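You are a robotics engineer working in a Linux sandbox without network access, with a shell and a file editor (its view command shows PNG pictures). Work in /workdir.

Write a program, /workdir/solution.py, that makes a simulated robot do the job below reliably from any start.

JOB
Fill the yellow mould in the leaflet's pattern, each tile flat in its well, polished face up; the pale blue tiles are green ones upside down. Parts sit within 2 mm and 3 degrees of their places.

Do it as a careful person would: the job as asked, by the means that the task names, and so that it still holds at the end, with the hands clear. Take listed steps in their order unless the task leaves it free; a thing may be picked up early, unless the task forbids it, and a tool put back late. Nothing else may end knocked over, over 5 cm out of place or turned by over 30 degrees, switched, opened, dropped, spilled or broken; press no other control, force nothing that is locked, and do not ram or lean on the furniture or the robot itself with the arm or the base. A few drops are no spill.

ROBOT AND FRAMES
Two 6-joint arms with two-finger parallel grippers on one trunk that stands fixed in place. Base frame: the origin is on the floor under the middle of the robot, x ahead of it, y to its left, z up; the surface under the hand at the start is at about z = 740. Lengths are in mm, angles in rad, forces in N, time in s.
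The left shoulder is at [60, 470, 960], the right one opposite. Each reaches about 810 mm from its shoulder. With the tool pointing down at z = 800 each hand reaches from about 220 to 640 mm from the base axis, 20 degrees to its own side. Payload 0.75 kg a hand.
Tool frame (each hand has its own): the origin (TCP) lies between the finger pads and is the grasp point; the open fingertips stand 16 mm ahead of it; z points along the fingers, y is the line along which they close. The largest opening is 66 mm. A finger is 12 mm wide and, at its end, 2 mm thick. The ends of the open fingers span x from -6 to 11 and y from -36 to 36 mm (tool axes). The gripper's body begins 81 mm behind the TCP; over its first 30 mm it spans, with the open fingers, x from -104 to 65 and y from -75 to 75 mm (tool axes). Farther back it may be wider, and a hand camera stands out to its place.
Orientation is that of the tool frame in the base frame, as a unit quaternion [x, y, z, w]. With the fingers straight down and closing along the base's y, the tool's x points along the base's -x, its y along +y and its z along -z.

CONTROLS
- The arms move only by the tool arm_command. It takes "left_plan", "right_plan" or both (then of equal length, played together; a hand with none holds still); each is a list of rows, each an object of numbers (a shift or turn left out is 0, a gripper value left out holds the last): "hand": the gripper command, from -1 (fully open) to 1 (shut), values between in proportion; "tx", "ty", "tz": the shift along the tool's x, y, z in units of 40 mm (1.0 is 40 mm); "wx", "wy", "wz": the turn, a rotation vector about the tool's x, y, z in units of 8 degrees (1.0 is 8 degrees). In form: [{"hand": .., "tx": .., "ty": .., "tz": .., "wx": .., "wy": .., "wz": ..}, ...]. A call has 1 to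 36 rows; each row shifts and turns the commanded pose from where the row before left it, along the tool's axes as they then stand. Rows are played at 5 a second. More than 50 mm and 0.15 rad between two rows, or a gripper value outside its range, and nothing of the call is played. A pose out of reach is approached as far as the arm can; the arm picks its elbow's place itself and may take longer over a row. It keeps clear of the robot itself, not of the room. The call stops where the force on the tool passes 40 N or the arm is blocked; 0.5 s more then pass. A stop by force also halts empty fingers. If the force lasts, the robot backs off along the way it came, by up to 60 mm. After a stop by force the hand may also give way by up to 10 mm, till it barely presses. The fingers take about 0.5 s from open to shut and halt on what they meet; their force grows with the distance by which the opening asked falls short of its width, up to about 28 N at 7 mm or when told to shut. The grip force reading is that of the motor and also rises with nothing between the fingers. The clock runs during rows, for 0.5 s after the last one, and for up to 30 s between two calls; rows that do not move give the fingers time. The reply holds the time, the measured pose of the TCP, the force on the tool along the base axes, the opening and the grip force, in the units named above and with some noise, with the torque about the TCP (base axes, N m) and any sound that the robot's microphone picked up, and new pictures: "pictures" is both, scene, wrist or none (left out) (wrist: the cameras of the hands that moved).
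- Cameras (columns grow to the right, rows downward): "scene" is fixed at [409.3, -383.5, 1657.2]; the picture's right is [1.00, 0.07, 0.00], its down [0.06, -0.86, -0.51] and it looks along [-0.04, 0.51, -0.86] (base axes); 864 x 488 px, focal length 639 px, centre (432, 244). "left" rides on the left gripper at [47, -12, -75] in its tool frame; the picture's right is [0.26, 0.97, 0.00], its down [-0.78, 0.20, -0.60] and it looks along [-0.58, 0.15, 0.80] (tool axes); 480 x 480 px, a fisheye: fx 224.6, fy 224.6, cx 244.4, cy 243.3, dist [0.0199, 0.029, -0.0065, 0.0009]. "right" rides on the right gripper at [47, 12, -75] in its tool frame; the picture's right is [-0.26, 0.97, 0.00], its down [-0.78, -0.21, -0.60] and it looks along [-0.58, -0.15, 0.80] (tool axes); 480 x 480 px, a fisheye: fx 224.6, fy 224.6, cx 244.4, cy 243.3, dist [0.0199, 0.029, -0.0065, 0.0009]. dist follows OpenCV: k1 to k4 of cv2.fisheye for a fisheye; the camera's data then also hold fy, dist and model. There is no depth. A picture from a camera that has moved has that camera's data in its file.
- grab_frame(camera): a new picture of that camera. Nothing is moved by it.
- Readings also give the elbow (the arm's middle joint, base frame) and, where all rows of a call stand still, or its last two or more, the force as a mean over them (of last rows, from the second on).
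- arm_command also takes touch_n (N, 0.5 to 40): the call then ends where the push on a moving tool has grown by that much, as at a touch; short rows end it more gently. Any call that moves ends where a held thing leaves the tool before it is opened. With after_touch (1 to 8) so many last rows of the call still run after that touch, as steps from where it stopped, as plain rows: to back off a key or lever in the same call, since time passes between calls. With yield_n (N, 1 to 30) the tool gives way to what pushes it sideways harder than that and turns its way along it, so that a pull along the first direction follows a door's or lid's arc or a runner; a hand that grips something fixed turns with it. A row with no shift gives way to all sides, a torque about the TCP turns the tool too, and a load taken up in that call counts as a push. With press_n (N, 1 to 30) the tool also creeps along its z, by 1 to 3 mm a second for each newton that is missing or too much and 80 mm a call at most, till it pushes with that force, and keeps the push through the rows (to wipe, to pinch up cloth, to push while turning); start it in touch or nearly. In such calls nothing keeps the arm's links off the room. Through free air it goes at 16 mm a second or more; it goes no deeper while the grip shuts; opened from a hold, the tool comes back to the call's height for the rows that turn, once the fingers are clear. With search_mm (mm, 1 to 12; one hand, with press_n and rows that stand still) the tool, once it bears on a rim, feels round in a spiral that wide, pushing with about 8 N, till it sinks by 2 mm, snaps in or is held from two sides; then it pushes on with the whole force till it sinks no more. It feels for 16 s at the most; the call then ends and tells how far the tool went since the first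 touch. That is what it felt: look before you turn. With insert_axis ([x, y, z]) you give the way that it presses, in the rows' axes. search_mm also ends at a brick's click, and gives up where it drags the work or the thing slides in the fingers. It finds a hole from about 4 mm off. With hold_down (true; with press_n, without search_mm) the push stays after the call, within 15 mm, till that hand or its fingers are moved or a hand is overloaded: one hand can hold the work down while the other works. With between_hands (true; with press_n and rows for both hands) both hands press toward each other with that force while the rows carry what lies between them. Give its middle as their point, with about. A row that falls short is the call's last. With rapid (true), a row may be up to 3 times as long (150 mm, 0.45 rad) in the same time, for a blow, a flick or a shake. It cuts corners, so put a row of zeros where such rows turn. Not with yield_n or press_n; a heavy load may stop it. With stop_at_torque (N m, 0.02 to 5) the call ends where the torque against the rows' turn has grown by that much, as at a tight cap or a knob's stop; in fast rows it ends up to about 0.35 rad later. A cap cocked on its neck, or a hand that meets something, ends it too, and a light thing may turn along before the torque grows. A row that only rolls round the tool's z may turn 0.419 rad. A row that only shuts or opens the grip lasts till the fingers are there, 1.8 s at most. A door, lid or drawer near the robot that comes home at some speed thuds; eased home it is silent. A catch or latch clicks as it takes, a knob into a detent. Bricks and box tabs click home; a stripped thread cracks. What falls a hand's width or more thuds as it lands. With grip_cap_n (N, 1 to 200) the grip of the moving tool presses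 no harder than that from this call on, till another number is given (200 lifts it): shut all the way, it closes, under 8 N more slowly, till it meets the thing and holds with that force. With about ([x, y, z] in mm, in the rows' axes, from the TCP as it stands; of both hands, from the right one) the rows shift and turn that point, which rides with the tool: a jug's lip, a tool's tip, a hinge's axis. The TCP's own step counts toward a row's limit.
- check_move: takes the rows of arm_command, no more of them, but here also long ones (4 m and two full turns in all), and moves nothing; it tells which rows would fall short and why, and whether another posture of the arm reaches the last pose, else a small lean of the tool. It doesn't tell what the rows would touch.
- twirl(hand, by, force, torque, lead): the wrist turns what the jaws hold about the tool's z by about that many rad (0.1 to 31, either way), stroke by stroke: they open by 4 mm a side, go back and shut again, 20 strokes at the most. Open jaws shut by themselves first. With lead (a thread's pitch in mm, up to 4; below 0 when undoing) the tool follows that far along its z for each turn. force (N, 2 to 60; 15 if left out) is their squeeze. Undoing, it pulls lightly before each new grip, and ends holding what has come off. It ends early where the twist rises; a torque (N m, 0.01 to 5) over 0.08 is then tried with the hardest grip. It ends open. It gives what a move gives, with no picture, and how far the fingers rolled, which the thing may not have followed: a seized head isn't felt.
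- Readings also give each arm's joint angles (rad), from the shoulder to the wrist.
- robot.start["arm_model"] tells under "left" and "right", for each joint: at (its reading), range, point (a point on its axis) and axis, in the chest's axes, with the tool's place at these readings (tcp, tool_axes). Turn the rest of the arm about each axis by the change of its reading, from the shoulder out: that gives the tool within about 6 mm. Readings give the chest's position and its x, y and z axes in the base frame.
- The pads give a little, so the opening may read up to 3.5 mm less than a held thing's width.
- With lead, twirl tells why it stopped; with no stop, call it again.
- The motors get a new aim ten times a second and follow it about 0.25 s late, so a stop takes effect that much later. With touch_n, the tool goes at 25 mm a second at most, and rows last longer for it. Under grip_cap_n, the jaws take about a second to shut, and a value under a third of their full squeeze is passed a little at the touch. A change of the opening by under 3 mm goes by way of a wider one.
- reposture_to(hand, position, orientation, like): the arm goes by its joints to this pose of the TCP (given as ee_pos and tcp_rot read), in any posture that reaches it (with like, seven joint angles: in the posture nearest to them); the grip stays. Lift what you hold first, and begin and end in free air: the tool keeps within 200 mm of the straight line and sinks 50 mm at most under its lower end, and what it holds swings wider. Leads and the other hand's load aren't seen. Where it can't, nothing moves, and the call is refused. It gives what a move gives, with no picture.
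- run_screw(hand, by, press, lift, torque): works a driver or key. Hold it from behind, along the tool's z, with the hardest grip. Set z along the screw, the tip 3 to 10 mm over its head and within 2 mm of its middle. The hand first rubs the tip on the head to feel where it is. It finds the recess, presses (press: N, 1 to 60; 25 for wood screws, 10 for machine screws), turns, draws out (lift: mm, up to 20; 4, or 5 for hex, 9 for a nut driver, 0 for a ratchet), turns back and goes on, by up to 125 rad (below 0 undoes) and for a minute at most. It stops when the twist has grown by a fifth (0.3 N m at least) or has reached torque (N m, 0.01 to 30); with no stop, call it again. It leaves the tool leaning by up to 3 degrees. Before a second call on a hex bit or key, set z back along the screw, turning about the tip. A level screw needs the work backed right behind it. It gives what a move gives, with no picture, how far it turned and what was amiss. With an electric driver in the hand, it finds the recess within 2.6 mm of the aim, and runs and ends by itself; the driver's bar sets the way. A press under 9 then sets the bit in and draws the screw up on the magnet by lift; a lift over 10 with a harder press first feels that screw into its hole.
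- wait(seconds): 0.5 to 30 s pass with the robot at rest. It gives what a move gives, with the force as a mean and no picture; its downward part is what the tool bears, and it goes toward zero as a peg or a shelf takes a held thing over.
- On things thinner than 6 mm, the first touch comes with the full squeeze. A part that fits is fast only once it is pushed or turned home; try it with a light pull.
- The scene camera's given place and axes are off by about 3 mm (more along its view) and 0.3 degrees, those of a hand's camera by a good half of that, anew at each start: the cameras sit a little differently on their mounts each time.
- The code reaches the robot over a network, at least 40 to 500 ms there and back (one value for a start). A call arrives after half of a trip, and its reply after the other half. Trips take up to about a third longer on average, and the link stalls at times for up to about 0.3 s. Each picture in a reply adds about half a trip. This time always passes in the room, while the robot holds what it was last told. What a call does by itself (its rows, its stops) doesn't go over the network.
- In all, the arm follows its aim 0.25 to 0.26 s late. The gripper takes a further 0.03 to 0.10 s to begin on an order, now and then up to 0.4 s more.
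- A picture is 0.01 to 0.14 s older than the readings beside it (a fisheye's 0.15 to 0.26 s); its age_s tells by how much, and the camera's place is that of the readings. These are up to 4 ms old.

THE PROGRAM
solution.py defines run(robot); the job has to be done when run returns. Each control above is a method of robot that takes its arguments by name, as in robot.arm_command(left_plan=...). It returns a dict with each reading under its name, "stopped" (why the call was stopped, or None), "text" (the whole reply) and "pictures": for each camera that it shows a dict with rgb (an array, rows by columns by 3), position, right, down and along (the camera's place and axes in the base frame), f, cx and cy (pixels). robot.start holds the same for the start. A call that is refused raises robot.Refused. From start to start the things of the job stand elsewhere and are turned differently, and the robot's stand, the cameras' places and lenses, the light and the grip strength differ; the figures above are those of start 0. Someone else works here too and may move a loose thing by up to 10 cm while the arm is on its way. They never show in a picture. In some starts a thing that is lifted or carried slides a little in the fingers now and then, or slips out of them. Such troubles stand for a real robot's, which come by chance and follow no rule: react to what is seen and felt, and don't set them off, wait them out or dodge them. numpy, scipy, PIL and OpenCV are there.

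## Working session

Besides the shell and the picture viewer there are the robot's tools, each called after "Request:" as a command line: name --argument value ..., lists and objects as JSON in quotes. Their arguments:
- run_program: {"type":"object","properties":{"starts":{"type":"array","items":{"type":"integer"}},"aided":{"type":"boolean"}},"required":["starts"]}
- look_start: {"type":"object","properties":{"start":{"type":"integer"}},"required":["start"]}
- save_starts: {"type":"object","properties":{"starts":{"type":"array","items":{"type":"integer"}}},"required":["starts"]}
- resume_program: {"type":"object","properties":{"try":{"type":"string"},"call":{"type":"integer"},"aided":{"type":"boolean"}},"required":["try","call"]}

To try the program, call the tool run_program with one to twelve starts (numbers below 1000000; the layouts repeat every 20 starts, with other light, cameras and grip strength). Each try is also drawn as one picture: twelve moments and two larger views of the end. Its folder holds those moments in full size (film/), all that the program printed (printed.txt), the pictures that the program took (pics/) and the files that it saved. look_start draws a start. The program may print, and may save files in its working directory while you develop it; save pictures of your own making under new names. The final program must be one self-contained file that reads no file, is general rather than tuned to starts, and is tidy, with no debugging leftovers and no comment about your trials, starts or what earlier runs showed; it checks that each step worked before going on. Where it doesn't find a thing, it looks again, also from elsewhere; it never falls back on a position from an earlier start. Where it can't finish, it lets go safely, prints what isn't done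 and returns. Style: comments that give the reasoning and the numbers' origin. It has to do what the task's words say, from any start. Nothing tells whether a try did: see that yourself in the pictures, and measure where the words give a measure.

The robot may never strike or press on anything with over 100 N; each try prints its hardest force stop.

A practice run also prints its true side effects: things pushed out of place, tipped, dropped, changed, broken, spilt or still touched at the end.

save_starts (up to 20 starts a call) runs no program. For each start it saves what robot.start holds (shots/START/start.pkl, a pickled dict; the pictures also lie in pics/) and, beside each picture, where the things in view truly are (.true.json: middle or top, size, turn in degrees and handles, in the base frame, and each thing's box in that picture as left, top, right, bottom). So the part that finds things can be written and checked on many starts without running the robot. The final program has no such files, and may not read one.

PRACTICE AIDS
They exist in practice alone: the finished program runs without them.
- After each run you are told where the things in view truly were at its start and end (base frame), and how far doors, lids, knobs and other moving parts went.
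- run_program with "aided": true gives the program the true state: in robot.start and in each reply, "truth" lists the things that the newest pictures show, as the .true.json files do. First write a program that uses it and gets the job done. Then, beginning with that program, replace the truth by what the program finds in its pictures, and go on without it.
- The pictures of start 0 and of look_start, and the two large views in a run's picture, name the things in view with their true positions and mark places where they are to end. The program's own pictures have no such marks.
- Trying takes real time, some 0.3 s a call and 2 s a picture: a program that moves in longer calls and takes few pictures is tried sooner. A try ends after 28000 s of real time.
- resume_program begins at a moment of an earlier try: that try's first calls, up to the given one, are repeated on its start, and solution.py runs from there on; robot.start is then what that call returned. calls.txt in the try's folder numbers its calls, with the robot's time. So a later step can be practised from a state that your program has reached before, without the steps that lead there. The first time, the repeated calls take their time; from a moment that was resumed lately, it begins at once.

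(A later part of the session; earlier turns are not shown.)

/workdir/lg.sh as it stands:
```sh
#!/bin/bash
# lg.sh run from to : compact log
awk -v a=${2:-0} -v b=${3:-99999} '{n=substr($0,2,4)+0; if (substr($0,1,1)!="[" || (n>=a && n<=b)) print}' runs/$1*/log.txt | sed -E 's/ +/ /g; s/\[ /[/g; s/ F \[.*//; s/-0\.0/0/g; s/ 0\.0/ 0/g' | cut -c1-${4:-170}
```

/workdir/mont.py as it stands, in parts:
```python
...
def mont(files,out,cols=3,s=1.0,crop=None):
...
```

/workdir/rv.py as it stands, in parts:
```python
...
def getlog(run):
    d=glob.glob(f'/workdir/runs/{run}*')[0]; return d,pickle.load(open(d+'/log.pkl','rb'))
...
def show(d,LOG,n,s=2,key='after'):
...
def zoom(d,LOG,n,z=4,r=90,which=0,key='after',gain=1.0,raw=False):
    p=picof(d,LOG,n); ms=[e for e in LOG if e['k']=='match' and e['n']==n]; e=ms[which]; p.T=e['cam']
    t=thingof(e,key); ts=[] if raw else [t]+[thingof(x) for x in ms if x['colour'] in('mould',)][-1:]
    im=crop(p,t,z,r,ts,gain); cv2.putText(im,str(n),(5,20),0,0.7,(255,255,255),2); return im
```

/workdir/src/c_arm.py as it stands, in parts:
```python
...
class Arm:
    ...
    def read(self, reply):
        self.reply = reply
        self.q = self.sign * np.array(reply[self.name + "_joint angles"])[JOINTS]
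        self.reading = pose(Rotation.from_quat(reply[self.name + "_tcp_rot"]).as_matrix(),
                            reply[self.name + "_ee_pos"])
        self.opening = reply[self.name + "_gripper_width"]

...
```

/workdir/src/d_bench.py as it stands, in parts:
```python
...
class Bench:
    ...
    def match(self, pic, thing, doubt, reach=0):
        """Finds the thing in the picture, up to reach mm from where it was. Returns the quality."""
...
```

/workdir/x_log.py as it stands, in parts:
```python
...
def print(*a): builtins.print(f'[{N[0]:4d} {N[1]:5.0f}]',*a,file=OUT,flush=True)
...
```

Request:
run_program --starts '[0,7,17]'

```text
start 0: the program ran to its end; ended at 171 s after 111 calls; force stops 0; side effects: ms tile00 is still touched; picture: runs/012_start0/film.png
truly, at the start (base frame, mm): sample mould middle [412.0, 215.0, 744.0], turned 7.0 degrees; red mosaic tile middle [588.0, 491.0, 760.0], turned -76.0 degrees; green mosaic tile middle [355.0, 435.0, 760.0], turned -75.0 degrees; green mosaic tile middle [493.0, -27.0, 760.0], turned -99.0 degrees; cream mosaic tile middle [491.0, 558.0, 760.0], turned -79.0 degrees; green mosaic tile middle [335.0, 522.0, 760.0], turned -82.0 degrees; red mosaic tile middle [572.0, -41.0, 760.0], turned -94.0 degrees; cream mosaic tile middle [413.0, 539.0, 760.0], turned -76.0 degrees; green mosaic tile middle [510.0, 472.0, 760.0], turned -75.0 degrees; green mosaic tile middle [322.0, -93.0, 760.0], turned -97.0 degrees; cream mosaic tile middle [414.0, -16.0, 760.0], turned -96.0 degrees; red mosaic tile middle [433.0, 454.0, 760.0], turned -74.0 degrees; green mosaic tile middle [401.0, -103.0, 760.0], turned -100.0 degrees; cream mosaic tile middle [569.0, 576.0, 760.0],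 turned -78.0 degrees; green mosaic tile middle [334.0, -6.0, 760.0], turned -96.0 degrees; green mosaic tile middle [481.0, -114.0, 760.0], turned -97.0 degrees
truly, at the end (base frame, mm): sample mould middle [403.0, 221.0, 744.0], turned 9.0 degrees; red mosaic tile middle [465.0, 309.0, 754.0], turned -82.0 degrees; green mosaic tile middle [355.0, 435.0, 760.0], turned -75.0 degrees; green mosaic tile middle [493.0, -27.0, 760.0], turned -99.0 degrees; cream mosaic tile middle [491.0, 558.0, 760.0], turned -79.0 degrees; green mosaic tile middle [482.0, 208.0, 747.0], turned -81.0 degrees; red mosaic tile middle [572.0, -41.0, 760.0], turned -94.0 degrees; cream mosaic tile middle [413.0, 539.0, 760.0], turned -76.0 degrees; green mosaic tile middle [474.0, 258.0, 747.0], turned -81.0 degrees; green mosaic tile middle [322.0, -93.0, 760.0], turned -97.0 degrees; cream mosaic tile middle [414.0, -16.0, 760.0], turned -96.0 degrees; red mosaic tile middle [433.0, 454.0, 760.0], turned -74.0 degrees; green mosaic tile middle [401.0, -103.0, 760.0], turned -100.0 degrees; cream mosaic tile middle [490.0, 158.0, 747.0], turned -81.0 degrees; green mosaic tile middle [334.0, -6.0, 760.0], turned -96.0 degrees; green mosaic tile middle [481.0, -114.0, 760.0], turned -97.0 degrees

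start 7: the program ran to its end; ended at 515 s after 279 calls; force stops 0; side effects: ms tile33 is still touched; picture: runs/012_start7/film.png
truly, at the start (base frame, mm): sample mould middle [418.0, 126.0, 744.0], turned 178.0 degrees; red mosaic tile middle [616.0, 327.0, 760.0], turned -87.0 degrees; green mosaic tile middle [376.0, 314.0, 760.0], turned -85.0 degrees; green mosaic tile middle [507.0, -128.0, 760.0], turned -102.0 degrees; cream mosaic tile middle [532.0, 410.0, 760.0], turned -90.0 degrees; green mosaic tile middle [372.0, 403.0, 760.0], turned -92.0 degrees; red mosaic tile middle [585.0, -145.0, 760.0], turned -97.0 degrees; cream mosaic tile middle [452.0, 405.0, 760.0], turned -86.0 degrees; green mosaic tile middle [536.0, 323.0, 760.0], turned -86.0 degrees; green mosaic tile middle [333.0, -185.0, 760.0], turned -100.0 degrees; cream mosaic tile middle [429.0, -113.0, 760.0], turned -99.0 degrees; red mosaic tile middle [456.0, 319.0, 760.0], turned -84.0 degrees; green mosaic tile middle [412.0, -199.0, 760.0], turned -103.0 degrees; cream mosaic tile middle [612.0, 414.0, 760.0], turned -88.0 degrees; green mosaic tile middle [350.0, -99.0, 760.0], turned -99.0 degrees; green mosaic tile middle [491.0, -214.0, 760.0], turned -100.0 degrees
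truly, at the end (base frame, mm): sample mould middle [401.0, 140.0, 744.0], turned 179.0 degrees; red mosaic tile middle [427.0, 165.0, 747.0], turned -91.0 degrees; green mosaic tile middle [425.0, 63.0, 747.0], turned -91.0 degrees; green mosaic tile middle [507.0, -128.0, 760.0], turned -102.0 degrees; cream mosaic tile middle [426.0, 114.0, 747.0], turned -91.0 degrees; green mosaic tile middle [478.0, 113.0, 747.0], turned -91.0 degrees; red mosaic tile middle [585.0, -145.0, 760.0], turned -97.0 degrees; cream mosaic tile middle [452.0, 405.0, 760.0], turned -86.0 degrees; green mosaic tile middle [479.0, 163.0, 747.0], turned -91.0 degrees; green mosaic tile middle [333.0, -185.0, 760.0], turned -100.0 degrees; cream mosaic tile middle [429.0, -113.0, 760.0], turned -99.0 degrees; red mosaic tile middle [479.0, 214.0, 747.0], turned -91.0 degrees; green mosaic tile middle [412.0, -199.0, 760.0], turned -103.0 degrees; cream mosaic tile middle [477.0, 62.0, 747.0], turned -90.0 degrees; green mosaic tile middle [428.0, 216.0, 747.0], turned 89.0 degrees; green mosaic tile middle [375.0, 64.0, 747.0], turned -1.0 degrees

start 17: the program ran to its end; ended at 180 s after 99 calls; force stops 0; side effects: none; picture: runs/012_start17/film.png
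truly, at the start (base frame, mm): sample mould middle [403.0, 102.0, 744.0], turned -87.0 degrees; red mosaic tile middle [543.0, 285.0, 760.0], turned -93.0 degrees; green mosaic tile middle [303.0, 299.0, 760.0], turned -92.0 degrees; green mosaic tile middle [472.0, -220.0, 760.0], turned -104.0 degrees; cream mosaic tile middle [469.0, 377.0, 760.0], turned -96.0 degrees; green mosaic tile middle [309.0, 388.0, 760.0], turned -99.0 degrees; red mosaic tile middle [549.0, -241.0, 760.0], turned -99.0 degrees; cream mosaic tile middle [389.0, 381.0, 760.0], turned -93.0 degrees; green mosaic tile middle [463.0, 290.0, 760.0], turned -92.0 degrees; green mosaic tile middle [296.0, -271.0, 760.0], turned -102.0 degrees; cream mosaic tile middle [394.0, -202.0, 760.0], turned -101.0 degrees; red mosaic tile middle [383.0, 295.0, 760.0], turned -90.0 degrees; green mosaic tile middle [374.0, -288.0, 760.0], turned -105.0 degrees; cream mosaic tile middle [549.0, 372.0, 760.0], turned -95.0 degrees; green mosaic tile middle [316.0, -185.0, 760.0], turned -101.0 degrees; green mosaic tile middle [452.0, -306.0, 760.0], turned -102.0 degrees
truly, at the end (base frame, mm): sample mould middle [399.0, 107.0, 744.0], turned -87.0 degrees; red mosaic tile middle [543.0, 285.0, 760.0], turned -93.0 degrees; green mosaic tile middle [303.0, 299.0, 760.0], turned -92.0 degrees; green mosaic tile middle [472.0, -220.0, 760.0], turned -104.0 degrees; cream mosaic tile middle [469.0, 377.0, 760.0], turned -96.0 degrees; green mosaic tile middle [431.0, 183.0, 752.0], turned -156.0 degrees; red mosaic tile middle [549.0, -241.0, 760.0], turned -99.0 degrees; cream mosaic tile middle [389.0, 381.0, 760.0], turned -93.0 degrees; green mosaic tile middle [463.0, 290.0, 760.0], turned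 -92.0 degrees; green mosaic tile middle [296.0, -271.0, 760.0], turned -102.0 degrees; cream mosaic tile middle [394.0, -202.0, 760.0], turned -101.0 degrees; red mosaic tile middle [383.0, 295.0, 760.0], turned -90.0 degrees; green mosaic tile middle [374.0, -288.0, 760.0], turned -105.0 degrees; cream mosaic tile middle [479.0, 36.0, 747.0], turned 93.0 degrees; green mosaic tile middle [316.0, -185.0, 760.0], turned -101.0 degrees; green mosaic tile middle [452.0, -306.0, 760.0], turned -102.0 degrees
```

```bash
cd /workdir; cat > sm.py <<'E'
import sys,re,glob
# compact summary: one line per tile, with everything unusual
d=glob.glob('/workdir/runs/'+sys.argv[1]+'*')[0]; a=int(sys.argv[2]) if len(sys.argv)>2 else 0; b=int(sys.argv[3]) if len(sys.argv)>3 else 1e9
out=''
for l in open(d+'/log.txt'):
    m=re.match(r'\[ *(\d+) +(\d+)\] *(.*)',l)
    if not m: out+='\n'+l.strip()[:150]; continue
    n,t,s=int(m[1]),m[2],re.sub(r' +',' ',m[3]).replace('[ ','[')
    if not a<=n<=b: continue
    if re.match(r'\(\d',s): out+=f'\n{n} {t}s {s.replace(" False","").replace(" True"," RELAY")}:'
    elif s.startswith('gripped'): out+=' g'+s.split()[-1]
    elif s.startswith('state'):
        v=re.findall(r'-?\d+\.\d',s); out+=f' <{v[0]},{v[1]},{v[2]}|{v[5]}>' if abs(float(v[2]))<10 else ' .'
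    elif s.startswith('match'):
        v=re.findall(r'-?\d+\.\d+',s)
        if ' well ' in s: out+=f' W{v[0]}[{",".join(v[1:6])}]'
        elif ' held ' in s: out+=f' H{n}:{v[0]}[{",".join(v[1:7])}]'
        elif float(v[0])<0.7 or max(abs(float(x)) for x in v[1:4])>7: out+=f' !{n}{s[5:].split("]")[0]}]'
    elif s.startswith(('step','scan','fetch','pick','grip','insert','let_go')): pass
    elif s.startswith('loose'): out+=' '+s.split(' [')[0]
    else: out+=f' #{n} {s[:70]}'
print(out)
E
for s in 0 7 17; do python3 sm.py 012_start$s | cut -c1-700; done
```

```text
 #0 survey loose 16
9 26s (3, 0) cream cream left 0: g4.0 . <-3.2,-2.2,3.9|0.5> <0.1,0.1,-4.0|0.1> W1.00[-0.2,0.4,-0.9,-0.2,0.1]
29 54s (3, 1) green green left 0: g3.9 . <-3.5,-3.9,2.7|-0.1> H48:0.78[-0.6,-0.2,0.8,-0.6,-0.1,-0.2] <0.3,0.2,-3.1|-0.3> W0.83[-0.4,0.3,-0.6,-0.2,0.2]
51 85s (3, 2) green green left 0: g5.1 . <-2.1,-2.8,2.8|0.0> H65:0.81[-0.5,-0.1,0.3,-0.0,-0.8,-0.4] <0.1,0.1,-3.7|-0.7> W0.91[-0.2,0.2,-0.5,-0.2,0.4]
68 108s (3, 3) red red left 0: g4.6 !77 mould 30 0.65 [2.3 0.4 0.3] . H80:0.90[0.3,-0.1,-0.2,-0.2,-0.7,0.4] <-2.3,-3.7,2.2|-0.5> H86:0.91[-0.3,0.0,0.8,-0.2,1.4,-0.2] !86 mould 0 0.00 [0.0 0.0 0.0] !86 mould 110 0.00 [0.0 0.0 0.0] #86 trouble: the mould isn't seen #86 recover . . <-3.0,-3.1,3.5|0.2> H99:0.81[-0.4,-0.3,0.4,-0.3,-0.3,-0.6] !99 mould 0 0.00 [0.0 0.0 0.0] !99 mould 110 0.16 [0.0 0.0 0.0] #99 trouble: the mould isn't seen #99 recover H103:0.91[0.4,0.3,-0.8,-0.1,-0.1,0.4] . . <-2.9,-3.7,4.7|0.2> H111:0.81[-0.5,-0.3,0.7,0.1,-0.2,-0.4] !111 mould 0 0.00 [0.0 0.0 0.0] !111 mould 110 0.18 [0.0 0.0 0.0] #111 trouble: the mould isn't seen
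 #0 survey !8 rack 60 0.99 [-1.4 7.7 -0.9] loose 16
8 23s (3, 0) cream cream left 0: !11 cream 30 0.57 [-0.6 2.4 1.1] g5.3 . !19 mould 0 0.00 [0.0 0.0 0.0] !19 mould 110 0.08 [0.0 0.0 0.0] #19 trouble: the mould isn't seen #19 recover . . <-2.5,-2.9,5.2|0.0> <-0.3,-0.4,-3.1|0.3> W1.00[0.3,0.0,-1.0,-0.4,0.1]
38 89s (3, 1) green green left 0: !40 green 30 0.60 [-0.4 1.1 0.6] g4.6 . <-3.7,-3.6,4.6|0.5> H54:0.82[-0.8,-0.2,0.5,0.2,-0.8,-0.4] <0.3,0.1,-3.2|-0.7> W0.97[0.3,0.2,-0.3,-0.0,0.3]
57 123s (3, 2) green green left 0: g5.0 . <-3.0,-2.2,4.5|0.2> <1.7,-0.8,-3.9|-0.5> W0.91[0.3,-0.3,-0.0,-0.3,1.0]
79 160s (3, 3) red red left 0: g5.1 . <-3.8,-3.7,4.4|0.1> <0.6,0.1,-2.2|-0.2> W0.97[-0.9,0.1,1.5,0.6,1.9] #100 not seated (3, 3)
100 193s (2, 0) green green left 0: g3.8 . <-2.6,-3.3,3.8|0.2> H117:0.82[-0.5,0.0,0.7,-0.1,1.2,-0.2] <0.2,0.2,-3.0|0.3> W0.89[-1.9,-0.0,1.8,-0.9,0.4] #120 not seated (2, 0)
120 225s (2, 1) cream cream left 0: g5.6 H129:0.94[-1.4,-0.0,-0.1,-0.4,-0.1,-0.3] . <-3.0,-2.1,3.7|-0.1> <0.0,0.3,-3.6|0.2> W1.00[0.0,0.4,-0.8,-0.3,-0.6]
138 255s (2, 2) red red left 0: g4.4 . H152:0.77[0.2,-0.1,-0.4,0.0,-0.7,0.0] <-3.9,-3.8,1.6|-0.0> H155:0.70[-0.7,-0.2,0.5,-0.5,-0.8,-0.6] <0.3,-0.1,-3.4|-0.7> W0.90[-0.0,0.3,-0.0,-0.7,-0.6]
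158 287s (2, 3) green blue right 0: g5.6 #165 hand_over H167:0.77[0.2,-0.7,0.0,-0.5,0.5,-1.4] g4.8 . <-2.7,-3.4,3.5|0.1> H193:0.90[-0.8,-0.4,1.0,0.2,0.4,-0.0] <1.0,-0.2,-1.7|-0.4> W0.93[-0.5,0.5,0.4,-2.2,0.3]
196 363s (1, 0) green green right 15: g3.5 H208:0.86[-0.6,0.5,0.3,-1.9,-1.1,-0.2] . H212:0.86[-0.0,-1.0,-1.3,1.6,0.4,0.0] <-1.9,-2.1,2.5|-0.2> H218:0.86[0.2,0.1,0.4,1.0,0.2,-0.0] !218 mould 0 0.33 [0.0 0.0 0.0] !218 mould 110 0.33 [0.0 0.0 0.0] #218 trouble: the mould isn't seen #218 recover . #222 set_down H224:0.92[-0.8,-0.9,1.9,0.7,0.2,0.1]
228 430s (1, 0) green green right -20: g4.0 . <-1.2,-2.5,2.7|0.1> <0.9,2.8,-0.7|-0.2> <-3.3,-1.3,4.3|-0.2> H258:0.88[-0.0,0.2,0.2,2.9,-0.2,-0.3] <3.2,4.0,-1.0|-0.3> <-2.3,-2.2,5.0|-0.1> <0.4,1.8,-1.4|0.0> W0.85[0.5,0.4,-1.4,0.4,0.2]
270 493s (1, 1) red red RELAY right 0: g5.0 #277 set_down !279 rack 20 0.00 [0.0 0.0 0.0] !279 rack 130 0.00 [0.0 0.0 0.0] #279 trouble: the rack isn't seen
 #0 survey !8 rack 60 0.97 [-6.1 16.3 0.7] loose 16
8 21s (3, 0) cream cream left 0: g4.9 !18 mould 30 0.68 [1.6 2.6 -0.1] . !20 mould 0 0.00 [0.0 0.0 0.0] !20 mould 110 0.00 [0.0 0.0 0.0] #20 trouble: the mould isn't seen #20 recover H24:0.72[0.0,-0.0,-0.2,-0.2,-0.8,-0.1] . . H30:0.92[0.1,0.0,0.5,0.5,-0.9,-0.1] <-2.8,-1.0,0.6|-0.0> <-0.6,-2.4,-0.8|-0.0> <-2.0,-1.1,3.2|-0.0> <0.1,0.0,-3.9|0.0> W0.94[-0.3,0.3,-0.8,1.4,-0.6]
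44 86s (3, 1) green green left 0: g4.6 #51 STOPPED stopped in row 13 (left hand): the held thing left the tool; t #51 trouble: stopped in row 13 (left hand): the held thing left the tool;  #51 recover #54 survey loose 15
61 127s (3, 1) green green left 0: #99 trouble: the fingers don't get to the tile
```

```bash
cd /workdir && ./lg.sh 012_start17 51 51 400 | head -1; ./lg.sh 012_start17 56 99 130 | awk 'NR<8 || /match/ || NR%4==0'; python3 - <<'E'
exec(open('/workdir/rv.py').read())
d,L=getlog('012_start7'); d2,L2=getlog('012_start17')
mont([zoom(d,L,100,3,80,-1),zoom(d,L,120,3,80,-1),zoom(d,L,196,3,80,-1),zoom(d2,L2,63,3,80,-1),show(d,L,218,1),show(d,L,279,1)],'v/a.png',3,1)
E
```

```text
[51 106] STOPPED stopped in row 13 (left hand): the held thing left the tool; the commanded pose is now the measured one
[56 114] match mould 60 0.90 [0.3 -0.8 0] [0.0 0.2 -0.2]
[56 114] scan [('r', 1.87, 381, 292), ('g', 1.68, 301, 296), ('g', 1.84, 429, 181), ('g', 1.24, 460, 287)]
[58 119] match rack 60 0.98 [-0.9 0.6 0.3] [0 0 -0.1]
[58 119] scan [('r', 1.0, 382, 292), ('r', 1.88, 545, 283), ('b', 0.98, 461, 288), ('b', 0.96, 303, 298), ('g', 1.88, 429, 182), (
[61 127] match rack 60 0.99 [2.0 0.9 1.0] [0.3 -0.4 -0.1]
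[61 127] scan [('r', 1.8, 551, -243), ('r', 1.89, 530, -326), ('g', 1.96, 371, -288), ('g', 1.98, 449, -307), ('b', 1.97, 314, -18
[61 127] loose 15 [('c', 468, 376, 760.0), ('c', 388, 380, 760.0), ('c', 392, -202, 760.0), ('g', 449, -307, 760.0), ('b', 314, -1
[61 127] fetch
[64 139] match green 30 0.97 [-0.7 -0.5 -1.7] [-0.1 0.9 -0.1]
[68 145] step [-5.7 2.9 -12.9] miss [5.1 -2.6 12.7] [-0.9 -1.5 -0.1]
[69 145] match green 0 0.94 [0 0.5 0.3] [-0.2 0.2 -0.1]
[72 149] step [-3.6 4.0 -11.4] miss [3.6 -3.9 11.3] [-1.0 -1.3 0.1]
[74 151] match green 0 0.97 [0 0 0] [-0.2 -0.1 0]
[76 154] step [-3.1 3.1 -10.9] miss [2.4 -2.6 9.7] [-0.5 -0.9 -0.2]
[79 157] match green 0 0.97 [0 0 -0.2] [-0.1 0.1 0]
[80 158] step [-1.4 2.1 -9.5] miss [2.5 -1.2 9.5] [-0.7 -0.5 0]
[84 162] match green 0 0.97 [0 -0.3 0] [0.0 0.1 0]
[88 168] step [-4.5 3.8 -10.4] miss [3.7 -3.0 9.5] [-0.9 -1.3 0]
[89 168] match green 0 0.94 [0.1 0.3 0.3] [0.1 -0.2 0]
[92 173] step [-2.8 2.0 -8.7] miss [3.5 -1.9 8.8] [-0.8 -1.0 -0.1]
[94 174] match green 0 1.00 [0.1 -0.1 0.1] [-0.1 0 0.1]
[96 177] step [-2.2 1.4 -8.8] miss [2.3 -1.5 8.9] [-0.5 -0.8 0]
[99 180] match green 0 0.97 [-0.2 0.2 -0.2] [0.0 0.1 0]
[99 180] trouble: the fingers don't get to the tileTraceback (most recent call last):
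  File "<stdin>", line 3, in <module>
  File "<string>", line 24, in zoom
  File "<string>", line 6, in picof
IndexError: list index out of range
```

```bash
cd /workdir && ls && wc -l src/* && cat src/a_geom.py src/b_vision.py
```

```text
base.py
build.py
dev.py
e1.py
e2.py
e3.py
e4.py
e5.py
e6.py
ed.py
kin0.py
lg.sh
mont.py
pics
racks.pkl
runs
rv.py
shots
sm.py
solution.py
src
start0
t1.py
t10.py
t11.py
t12.py
t13.py
t14.py
t15.py
t16.py
t17.py
t18.py
t19.py
t2.py
t20.py
t21.py
t22.py
t23.py
t24.py
t25.py
t26.py
t27.py
t28.py
t29.py
t3.py
t4.py
t5.py
t6.py
t7.py
t8.py
t9.py
truth.py
v
vis0.py
x_log.py
  129 src/a_geom.py
  301 src/b_vision.py
  224 src/c_arm.py
  217 src/d_bench.py
  303 src/e_job.py
 1174 total
import itertools

import cv2
import numpy as np
from scipy.ndimage import gaussian_filter1d
from scipy.spatial.transform import Rotation

DEG = np.pi / 180
UP = np.array([0.0, 0.0, 1.0])

# Sizes in mm, measured in close hand-camera pictures. Heights are above the floor.
TABLE = 740.0
HALF = {"tile": np.array([24.0, 24.0, 4.0]),
        "mould": np.array([110.0, 110.0, 4.0]),
        "rack": np.array([161.0, 85.5, 3.0])}
PITCH = 51.0                 # from well to well; a well is 49.5 wide
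RIM_INSIDE = 101.2           # from the mould's middle to the inside of its rim
RIB_TOP = TABLE + 7.4
WELL_FLOOR = TABLE + 3.0
RAIL_TOP = TABLE + 16.0
BEVEL = 0.5                  # radius of a tile's edges
SLOTS = [(x, y) for x in (-120, -40, 40, 120) for y in (-44, 44)]   # tile places on a rack
TIP = np.array([3.3, 0.0, 16.6])   # middle of the fingers' end edges in the tool frame
TIP_HALF = 5.0                     # half the length of that edge


# ---------------------------------------------------------------- geometry

def pose(R, p):
    T = np.eye(4)
    T[:3, :3], T[:3, 3] = R, p
    return T


def shift(x, y, z):
    return pose(np.eye(3), (x, y, z))


def inv(T):
    return pose(T[:3, :3].T, -T[:3, :3].T @ T[:3, 3])


def rot(v):
    return cv2.Rodrigues(np.asarray(v, float))[0]


def rotvec(R):
    return Rotation.from_matrix(R).as_rotvec()


def turn(x, y, z):
    return pose(rot((x, y, z)), np.zeros(3))


def flat(x, y, z, yaw):
    return pose(rot(UP * yaw), (x, y, z))


def apply(T, P):
    return np.asarray(P, float) @ T[:3, :3].T + T[:3, 3]


def yaw_of(T):
    return np.arctan2(T[1, 0], T[0, 0])


def tilt_of(T):
    return np.arccos(np.clip(T[2, 2], -1, 1))


def wrap(angle, period=2 * np.pi):
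    return (angle + period / 2) % period - period / 2


def difference(A, B):
    """The shift and the turn (base axes) that take pose B to pose A."""
    return np.r_[A[:3, 3] - B[:3, 3], rotvec(A[:3, :3] @ B[:3, :3].T)]


def moved(T, d):
    """The inverse of difference: T shifted and turned about its own origin."""
    return pose(rot(d[3:]) @ T[:3, :3], T[:3, 3] + d[:3])


def raised(T, dz):
    return shift(0, 0, dz) @ T


def distance(A, B):
    return np.linalg.norm(A[:2, 3] - B[:2, 3])


def unit(v):
    return v / (np.linalg.norm(v, axis=-1, keepdims=True) + 1e-12)


def orthonormal(columns):
    u, _, vt = np.linalg.svd(np.array(columns, float).T)
    return u @ vt


def squared(T, like):
    """T turned about its own z by the quarter turns that bring it nearest to the pose like."""
    off = yaw_of(inv(like) @ T)
    return T @ turn(0, 0, wrap(off, np.pi / 2) - off)


class Trouble(Exception):
    """Something isn't as expected: the step is given up and the table is looked over again."""


class Thing:
    """A tile, the mould or a rack: a box whose pose T is that of its middle, z up."""

    def __init__(self, colour, T):
        self.colour, self.T = colour, T       # of a tile, the colour of its upper face
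        self.kind = colour if colour in HALF else "tile"
        self.half = HALF[self.kind]
        self.level = T[2, 3]                  # height of its middle if it lies flat, else None
        self.filled = {}                      # the mould's wells that hold a tile
        self.in_well = False

    def corners(self):
        return apply(self.T, np.array(list(itertools.product((-1, 1), repeat=3))) * self.half)

    def outside(self, P):
        """How far these points lie beside its outline, seen from above; below 0 within it."""
        local = (np.asarray(P)[..., :2] - self.T[:2, 3]) @ rot(UP * yaw_of(self.T))[:2, :2]
        return (abs(local) - self.half[:2]).max(-1)
# ---------------------------------------------------------------- pictures

# Colours as (mean log brightness, log red/green, log green/blue) relative to the table, which
# takes out each camera's exposure and cast: the mean and the spread seen over many pictures.
COLOURS = {"table": ((-0.03, 0.00, 0.00), (0.20, 0.04, 0.04)),
           "mould": ((-0.15, 0.30, 0.62), (0.35, 0.11, 0.24)),
           "red": ((-0.53, 0.54, 0.11), (0.30, 0.17, 0.08)),
           "green": ((-0.58, -0.27, -0.01), (0.35, 0.10, 0.05)),
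           "blue": ((0.15, -0.16, -0.18), (0.28, 0.05, 0.05)),
           "cream": ((0.33, -0.02, 0.04), (0.13, 0.035, 0.04)),
           "rack": ((-0.85, 0.10, 0.10), (0.30, 0.06, 0.06)),
           "robot": ((-1.30, -0.04, -0.04), (0.45, 0.07, 0.07)),
           "red glare": ((-0.15, 0.23, -0.01), (0.18, 0.07, 0.05)),
           "green glare": ((-0.12, -0.18, -0.05), (0.18, 0.05, 0.04))}
LABEL = {name: i for i, name in enumerate(COLOURS)}
# A polished face that mirrors the lamp looks pale, and a green one then nearly blue. So green
# and blue tiles are searched for alike, and a face counts as green once it was seen dark.
LOOKS = {"mould": ["mould"], "rack": ["rack"], "cream": ["cream"], "red": ["red", "red glare"],
         "green": ["green", "green glare", "blue"], "blue": ["green", "green glare", "blue"],
         "shaded": ["green", "blue", "rack", "robot"]}   # an upright face gets hardly any light
PALE = ["blue", "green glare", "red glare"]
OPPONENT = np.array([[1 / 3, 1 / 3, 1 / 3], [1, -1, 0], [0, 1, -1]])

# A finger in the tool frame, y counted outward from its pad: three straight pieces of its
# outline as the hand camera sees it (fitted to 40 cameras' pictures), and a hull around it.
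FINGER_LINES = [((7.0, 0.2, 16.6), (0.5, 0.2, 16.6), 6),
                ((-3.2, 0.64, 12.0), (-23.1, 6.06, -43.4), 28),
                ((13.5, 13.8, -9.6), (8.45, 4.5, 14.1), 20)]
FINGER_HULL = np.array([(8.6, 0, 17), (-2, 0, 17), (8.4, 4, 17), (15, 16.5, -16), (22, 27, -30),
                        (26, 34, -48), (30, 40, -72), (-34, 8, -72), (26, 8, -72)], float)
IMAGE_CIRCLE = 262   # px; beyond it a hand camera's picture is dim or black
BODY_ROW = 435       # the gripper's body fills a hand camera's picture below this row

STEP, RIDGE = 0, 1


class Picture:
    def __init__(self, data):
        self.rgb = data["rgb"].astype(np.float32)
        self.focal = np.array([data["f"], data.get("fy", data["f"])])
        self.centre = np.array([data["cx"], data["cy"]])
        self.dist = data["dist"] if data.get("model") == "fisheye" else None
        self.T = pose(orthonormal([data["right"], data["down"], data["along"]]), data["position"])
        self.table = np.array([147.0, 138.0, 132.0])   # the table's colour in this camera
        self.usable = np.ones(self.rgb.shape[:2], np.float32)
        self.smooth = cv2.GaussianBlur(self.rgb, (0, 0), 0.7)

    def project(self, P):
        """Pixels of points given in the camera's own frame."""
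        if self.dist is None:
            return P[..., :2] / np.maximum(P[..., 2:], 1e-6) * self.focal + self.centre
        r = np.hypot(P[..., 0], P[..., 1]) + 1e-9
        angle = np.minimum(np.arctan2(r, P[..., 2]), 1.6)
        bent = angle * np.polyval([*self.dist[::-1], 1], angle ** 2)
        return P[..., :2] * (bent / r)[..., None] * self.focal + self.centre

    def pixels(self, P):
        """Pixels of points given in the frame that the camera's pose T is given in."""
        return self.project(apply(inv(self.T), P))

    def sample(self, image, uv):
        grid = uv.astype(np.float32).reshape(len(uv), -1, 2)
        out = cv2.remap(image, grid[..., 0], grid[..., 1], cv2.INTER_LINEAR)
        return out.reshape(uv.shape[:-1] + image.shape[2:])

    def hide_gripper(self, mount, opening):
        rows, cols = np.indices(self.usable.shape)
        mask = np.hypot(cols - self.centre[0], rows - self.centre[1]) < IMAGE_CIRCLE
        mask = (mask & (rows < BODY_ROW)).astype(np.uint8)
        ends = np.array(list(itertools.combinations(FINGER_HULL, 2)))
        steps = np.linspace(0, 1, 24)[:, None, None]
        finger = ends[:, 0] * steps + ends[:, 1] * (1 - steps) + (0, opening / 2, 0)
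        for side in (-1, 1):
            uv = self.project(apply(inv(mount), finger.reshape(-1, 3) * (1, side, 1)))
            cv2.fillConvexPoly(mask, cv2.convexHull(np.round(uv).astype(np.int32)), 0)
        self.usable = cv2.erode(mask, np.ones((5, 5)), borderValue=0).astype(np.float32)

    def hide(self, thing):
        corners = thing.corners()
        edges = np.vstack([np.linspace(a, b, 6) for a, b in itertools.combinations(corners, 2)])
        hull = cv2.convexHull(np.round(self.pixels(edges)).astype(np.int32))
        cv2.fillConvexPoly(self.usable, hull, 0)
        cv2.polylines(self.usable, [hull], True, 0, 5)

    def balance(self):
        """Learns the table's colour from the bright, greyish spots in the middle of its top."""
        patch = np.broadcast_arrays(np.arange(330, 660, 6), np.arange(-330, 560, 6)[:, None], TABLE)
        rgb = self.sample(self.rgb, self.pixels(np.stack(patch, axis=-1))).reshape(-1, 3)
        level = rgb.mean(1)
        greyish = (level > 70) & (np.ptp(rgb, axis=1) < 0.4 * level)
        if greyish.sum() > 30:
            self.table = np.median(rgb[greyish], axis=0)

    def shade(self, rgb):
        return np.log((rgb + 4) / (self.table + 4)) @ OPPONENT.T

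    def labels(self, P):
        """The colour class at these points; -1 where the picture doesn't show them."""
        uv = self.pixels(P)
        shade = self.shade(self.sample(self.smooth, uv))
        cost = [(((shade - mean) / spread) ** 2).sum(-1) + 2 * np.log(spread).sum()
                for mean, spread in COLOURS.values()]
        return np.where(self.sample(self.usable, uv) > 0.99, np.argmin(cost, axis=0), -1)

    def edge_strength(self, uv, normal, kind, reach):
        """Offsets along each normal, up to reach px, and how clear an edge lies at each."""
        s = np.arange(-reach - 3.5, reach + 3.51, 0.5)
        line = uv[:, None] + normal[:, None] * s[:, None]
        along = normal[:, None, ::-1] * (1, -1)
        rgb = np.mean([self.sample(self.rgb, line + along * a) for a in (-1.5, -0.5, 0.5, 1.5)], 0)
        rgb = rgb / (rgb.mean(1, keepdims=True) + 15) @ OPPONENT.T
        # Hue counts more than brightness: shadows and sheen change only the latter.
        slope = gaussian_filter1d(rgb, 1.7, axis=1, order=1) * (2, 3, 3)
        ridge = -8 * gaussian_filter1d(rgb[..., 0], 2.0, axis=1, order=2)
        strength = np.where(kind[:, None] == RIDGE, ridge, np.linalg.norm(slope, axis=2))
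        strength *= self.sample(self.usable, line) > 0.99
        return s[6:-6], strength[:, 6:-6]

    def find_edges(self, uv, normal, kind, reach):
        """Offset of the best edge near each point, and a weight for it (0: none there)."""
        s, strength = self.edge_strength(uv, normal, kind, reach)
        left, mid, right = strength[:, :-2], strength[:, 1:-1], strength[:, 2:]
        peak = (mid > left) & (mid >= right) & (left > 0) & (right > 0)
        nearness = np.exp(-0.7 * (s[1:-1] / reach) ** 2)
        best = np.argmax(peak * np.tanh(np.abs(mid) / 0.12) * nearness, axis=1)
        left, mid, right, peak = (a[np.arange(len(uv)), best] for a in (left, mid, right, peak))
        offset = s[1:-1][best] + 0.25 * (left - right) / np.minimum(left - 2 * mid + right, -1e-9)
        return offset, peak * np.clip((mid - 0.02) / 0.06, 0, 1)


def among(labels, names):
    return np.isin(labels, [LABEL[name] for name in names])


def face_share(pic, tile, names):
    """The share of the tile's visible upper face that has one of these colours."""
    grid = np.linspace(-19, 19, 9)
    labels = pic.labels(apply(tile.T, np.stack(np.broadcast_arrays(grid, grid[:, None], 4.0), -1)))
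    return among(labels, names).sum() / max((labels >= 0).sum(), 20)


def outline(thing, eye, pale=False):
    """Rows of (point, direction, kind, weight, side) on the edges seen from eye, in its frame."""
    rows = []

    def add(side, across, height, half, gap, kind=STEP, weight=1.0, keep=None):
        along = np.linspace(-half, half, int(2 * half / gap) + 1)
        along = along if keep is None else along[[keep(a) for a in along]]
        R = rot(UP * side * np.pi / 2)
        P = np.c_[np.full_like(along, across), along, np.full_like(along, height)] @ R.T
        rows.append(np.c_[P, np.tile([*R[:, 1], kind, weight, side], (len(P), 1))])

    def empty(side, across, along):
        x, y, _ = rot(UP * side * np.pi / 2) @ (across, along, 0)
        return (int(x // PITCH) + 2, int(y // PITCH) + 2) not in thing.filled

    for side in range(4):
        out, _, above = rot(-UP * side * np.pi / 2) @ eye
        a, b, h = thing.half[side % 2], thing.half[1 - side % 2], thing.half[2]
        gap, bevel = (2.0, BEVEL) if thing.kind == "tile" else (4.0, 0.0)
        # A side that faces the eye shows its lower edge, and its upper one as a crease; a well
        # hides the lower edge, and a pale face stands out better than its dark sides.
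        lower = out > a and not (thing.in_well or pale)
        height = -h + bevel if lower else h - bevel
        ray = unit(np.array([a - out, height - above]))
        add(side, a - bevel - bevel * ray[1], height + bevel * ray[0], b - 3, gap)
        if lower and (out - a) > 0.12 * above and thing.kind != "rack":
            add(side, a - bevel / 3, h - bevel / 3, b - 3, 2 * gap, weight=0.4)
        if thing.kind == "mould":
            if out < RIM_INSIDE - 15:
                add(side, RIM_INSIDE, h, 97, 4, keep=lambda s: empty(side, 90, s))
            for rib in (-PITCH, 0, PITCH) if side < 2 else ():
                add(side, rib, RIB_TOP - TABLE - h, 97, 4, RIDGE, keep=lambda s: (
                    abs(wrap(s, PITCH)) > 4 and empty(side, rib - 9, s) and empty(side, rib + 9, s)))
    return np.vstack(rows)


def hidden(P, eye, tiles):
    """Which of these points lie behind a tile at one of these poses, or closely beside it."""
    out = np.zeros(len(P), bool)
    half = HALF["tile"] + (0.9, 0.9, 0)
    for T in tiles:
        start = apply(inv(T), eye)
        ray = apply(inv(T), P) - start + 1e-9
        a, b = (-half - start) / ray, (half - start) / ray
        enter, leave = np.minimum(a, b).max(1), np.maximum(a, b).min(1)
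        out |= (enter < leave) & (enter < 1) & (leave > 0)
    return out


def edge_terms(pic, P, D, kind, reach):
    """For points P on edges along D: px per mm of shift, the px to the edge seen, its weight."""
    uv = pic.pixels(P)
    normal = unit((pic.pixels(P + 0.1 * D) - uv)[:, ::-1] * (1, -1))
    slope = np.stack([((pic.pixels(P + 0.1 * e) - uv) * normal).sum(1) * 10 for e in np.eye(3)], 1)
    offset, weight = pic.find_edges(uv, normal, kind, reach)
    return slope, offset, weight


def fit(pic, thing, doubt, tiles, reaches=(6, 4, 2.5, 1.5, 1.5)):
    """Moves the thing until its edges lie on those in the picture, searching reaches px far.

    doubt gives how far its x, y, z and the turns about them may be off; tiles may hide edges.
    Returns the share of its visible edge points that were found within 0.8 px, side by side
    (nan for a side out of sight).
    """
    eye, before, spread = pic.T[:3, 3], thing.T, np.asarray(doubt) + 1e-6
    pale = thing.kind == "tile" and face_share(pic, thing, PALE) > 0.5
    for reach in reaches:
        rows = outline(thing, apply(inv(thing.T), eye), pale)
        P = apply(thing.T, rows[:, :3])
        seen = pic.sample(pic.usable, pic.pixels(P)[:, None])[:, 0] > 0.99
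        seen &= ~hidden(P, eye, tiles + [placed(thing, well) for well in thing.filled])
        if seen.sum() < 12:
            return np.full(5, np.nan)
        rows, P = rows[seen], P[seen]
        slope, offset, weight = edge_terms(pic, P, rows[:, 3:6] @ thing.T[:3, :3].T, rows[:, 6], reach)
        J = np.c_[slope, np.cross(P - thing.T[:3, 3], slope)] * spread
        # Each side may look a little off as a whole. One that faces the eye has several edges
        # close together, so it has little say until the others have placed the thing.
        facing = (apply(inv(thing.T), eye)[[0, 1, 0, 1]] * (1, 1, -1, -1) > thing.half[[0, 1, 0, 1]])
        slack = np.where(facing & (reach > 2), 0.6 * reach, 0.3) * (thing.kind == "tile")
        J = np.c_[J, np.diag(slack)[rows[:, 8].astype(int)]]
        strayed = np.r_[difference(thing.T, before) / spread, np.zeros(4)]
        step = robust_step(J, offset, weight * rows[:, 7], strayed, reach)
        thing.T = moved(thing.T, step[:6] * spread)
    found = (weight > 0) & (abs(offset - J @ step) < 0.8)
    # A side counts by the clearer of its two edges; the ribs count as a fifth side.
    sides = np.where(rows[:, 6] == RIDGE, 4, rows[:, 8])
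    lines = [[(sides == side) & (rows[:, 7] == w) for w in (1, 0.4)] for side in range(5)]
    return np.array([max([found[line].mean() for line in pair if line.sum() >= 5], default=np.nan)
                     for pair in lines])


def placed(mould, well):
    """The pose of a tile that lies in this well; wells count along the mould's x and y."""
    return mould.T @ shift(*(np.array(well) - 1.5) * PITCH, WELL_FLOOR - TABLE)


def robust_step(J, offset, weight, strayed, reach):
    """Least squares with a unit prior, in which ever smaller misfits count as outliers."""
    step = np.zeros(J.shape[1])
    for scale in reach * np.array([1, 0.6, 0.4, 0.3, 0.25, 0.25]):
        w = weight / (1 + ((offset - J @ step) / scale) ** 2) ** 2 / max(scale, 0.6) ** 2
        step = np.linalg.solve(J.T @ (J * w[:, None]) + np.eye(len(step)),
                               J.T @ (w * offset) - strayed)
    return step


def fit_mount(pic, mount, opening):
    """The camera's true pose on the gripper, from the fingers' outline; and the share found."""
    P = np.vstack([np.linspace(a, b, n) for a, b, n in FINGER_LINES]) + (0, opening / 2, 0)
    D = np.vstack([np.tile(unit(np.subtract(b, a)), (n, 1)) for a, b, n in FINGER_LINES])
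    P, D = np.vstack([P, P * (1, -1, 1)]), np.vstack([D, D * (1, -1, 1)])
    spread = np.array([1.5, 1.5, 2.0] + [0.17 * DEG] * 3)   # as the robot's description gives it
    pic.T = mount
    for reach in (14, 9, 5, 3, 2, 1.5):
        slope, offset, weight = edge_terms(pic, P, D, np.full(len(P), STEP), reach)
        J = -np.c_[slope, np.cross(P - pic.T[:3, 3], slope)] * spread
        step = robust_step(J, offset, weight * 4, difference(pic.T, mount) / spread, reach)
        pic.T = moved(pic.T, step * spread)
    return pic.T, np.mean((weight > 0) & (abs(offset) < 0.8))


def find(pic, colour, around, reach, least):
    """Poses of things of this colour within reach of the pose around, and in its plane.

    The picture is laid flat on the things' top and matched with their shape in every turn.
    Returns (score, pose), the best first; a perfect match scores 1.
    """
    kind = colour if colour in HALF else "tile"
    a, b, top = HALF[kind]
    cell, ring = (2.0, 9.0) if kind == "tile" else (3.0, 14.0)
    n = int((np.hypot(a, b) + ring) / cell) + 1
    x, y = (cell * np.arange(-m, m + 1) for m in (np.broadcast_to(reach, 2) // cell).astype(int) + n)
    labels = pic.labels(apply(around, np.stack(np.broadcast_arrays(x, y[:, None], top), axis=-1)))
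    own = among(labels, LOOKS[colour])
    unseen = (labels < 0) | (labels == LABEL["robot"]) & ~own
    # A large thing has to stand on the table; what lies around a tile is merely not tile.
    other = ~own & ~unseen if kind == "tile" else among(labels, ("table", "cream"))
    inside = np.where(unseen, 0.25, np.where(own, 1, -0.5)).astype(np.float32)
    outside = np.where(unseen, 0.4, np.where(other, 1, -1.0 * own)).astype(np.float32)
    gx, gy = np.meshgrid(*[cell * np.arange(-n, n + 1)] * 2)
    yaws = np.arange(-90, 90, 2) if a != b else np.arange(-45, 45, 5 if kind == "tile" else 2)
    scores = []
    for yaw in yaws * DEG:
        u, v = gx * np.cos(yaw) + gy * np.sin(yaw), gy * np.cos(yaw) - gx * np.sin(yaw)
        out = np.maximum(abs(u) - a, abs(v) - b)
        body = (out < -1) & ((out > -10) | (kind == "tile"))
        beside = (out > 2) & (out < ring)
        scores.append(sum(cv2.matchTemplate(image, (part / part.sum()).astype(np.float32),
                                            cv2.TM_CCORR) * share
                          for image, part, share in ((inside, body, 0.6), (outside, beside, 0.4))))
    best, which = np.max(scores, axis=0), np.argmax(scores, axis=0)
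    found = []
    while best.max() > least:
        row, col = np.unravel_index(best.argmax(), best.shape)
        spot = flat(x[col + n], y[row + n], 0, yaws[which[row, col]] * DEG)
        found.append((float(best[row, col]), around @ spot))
        cv2.circle(best, (int(col), int(row)), int(1.5 * a / cell), -1, -1)
    return found
```

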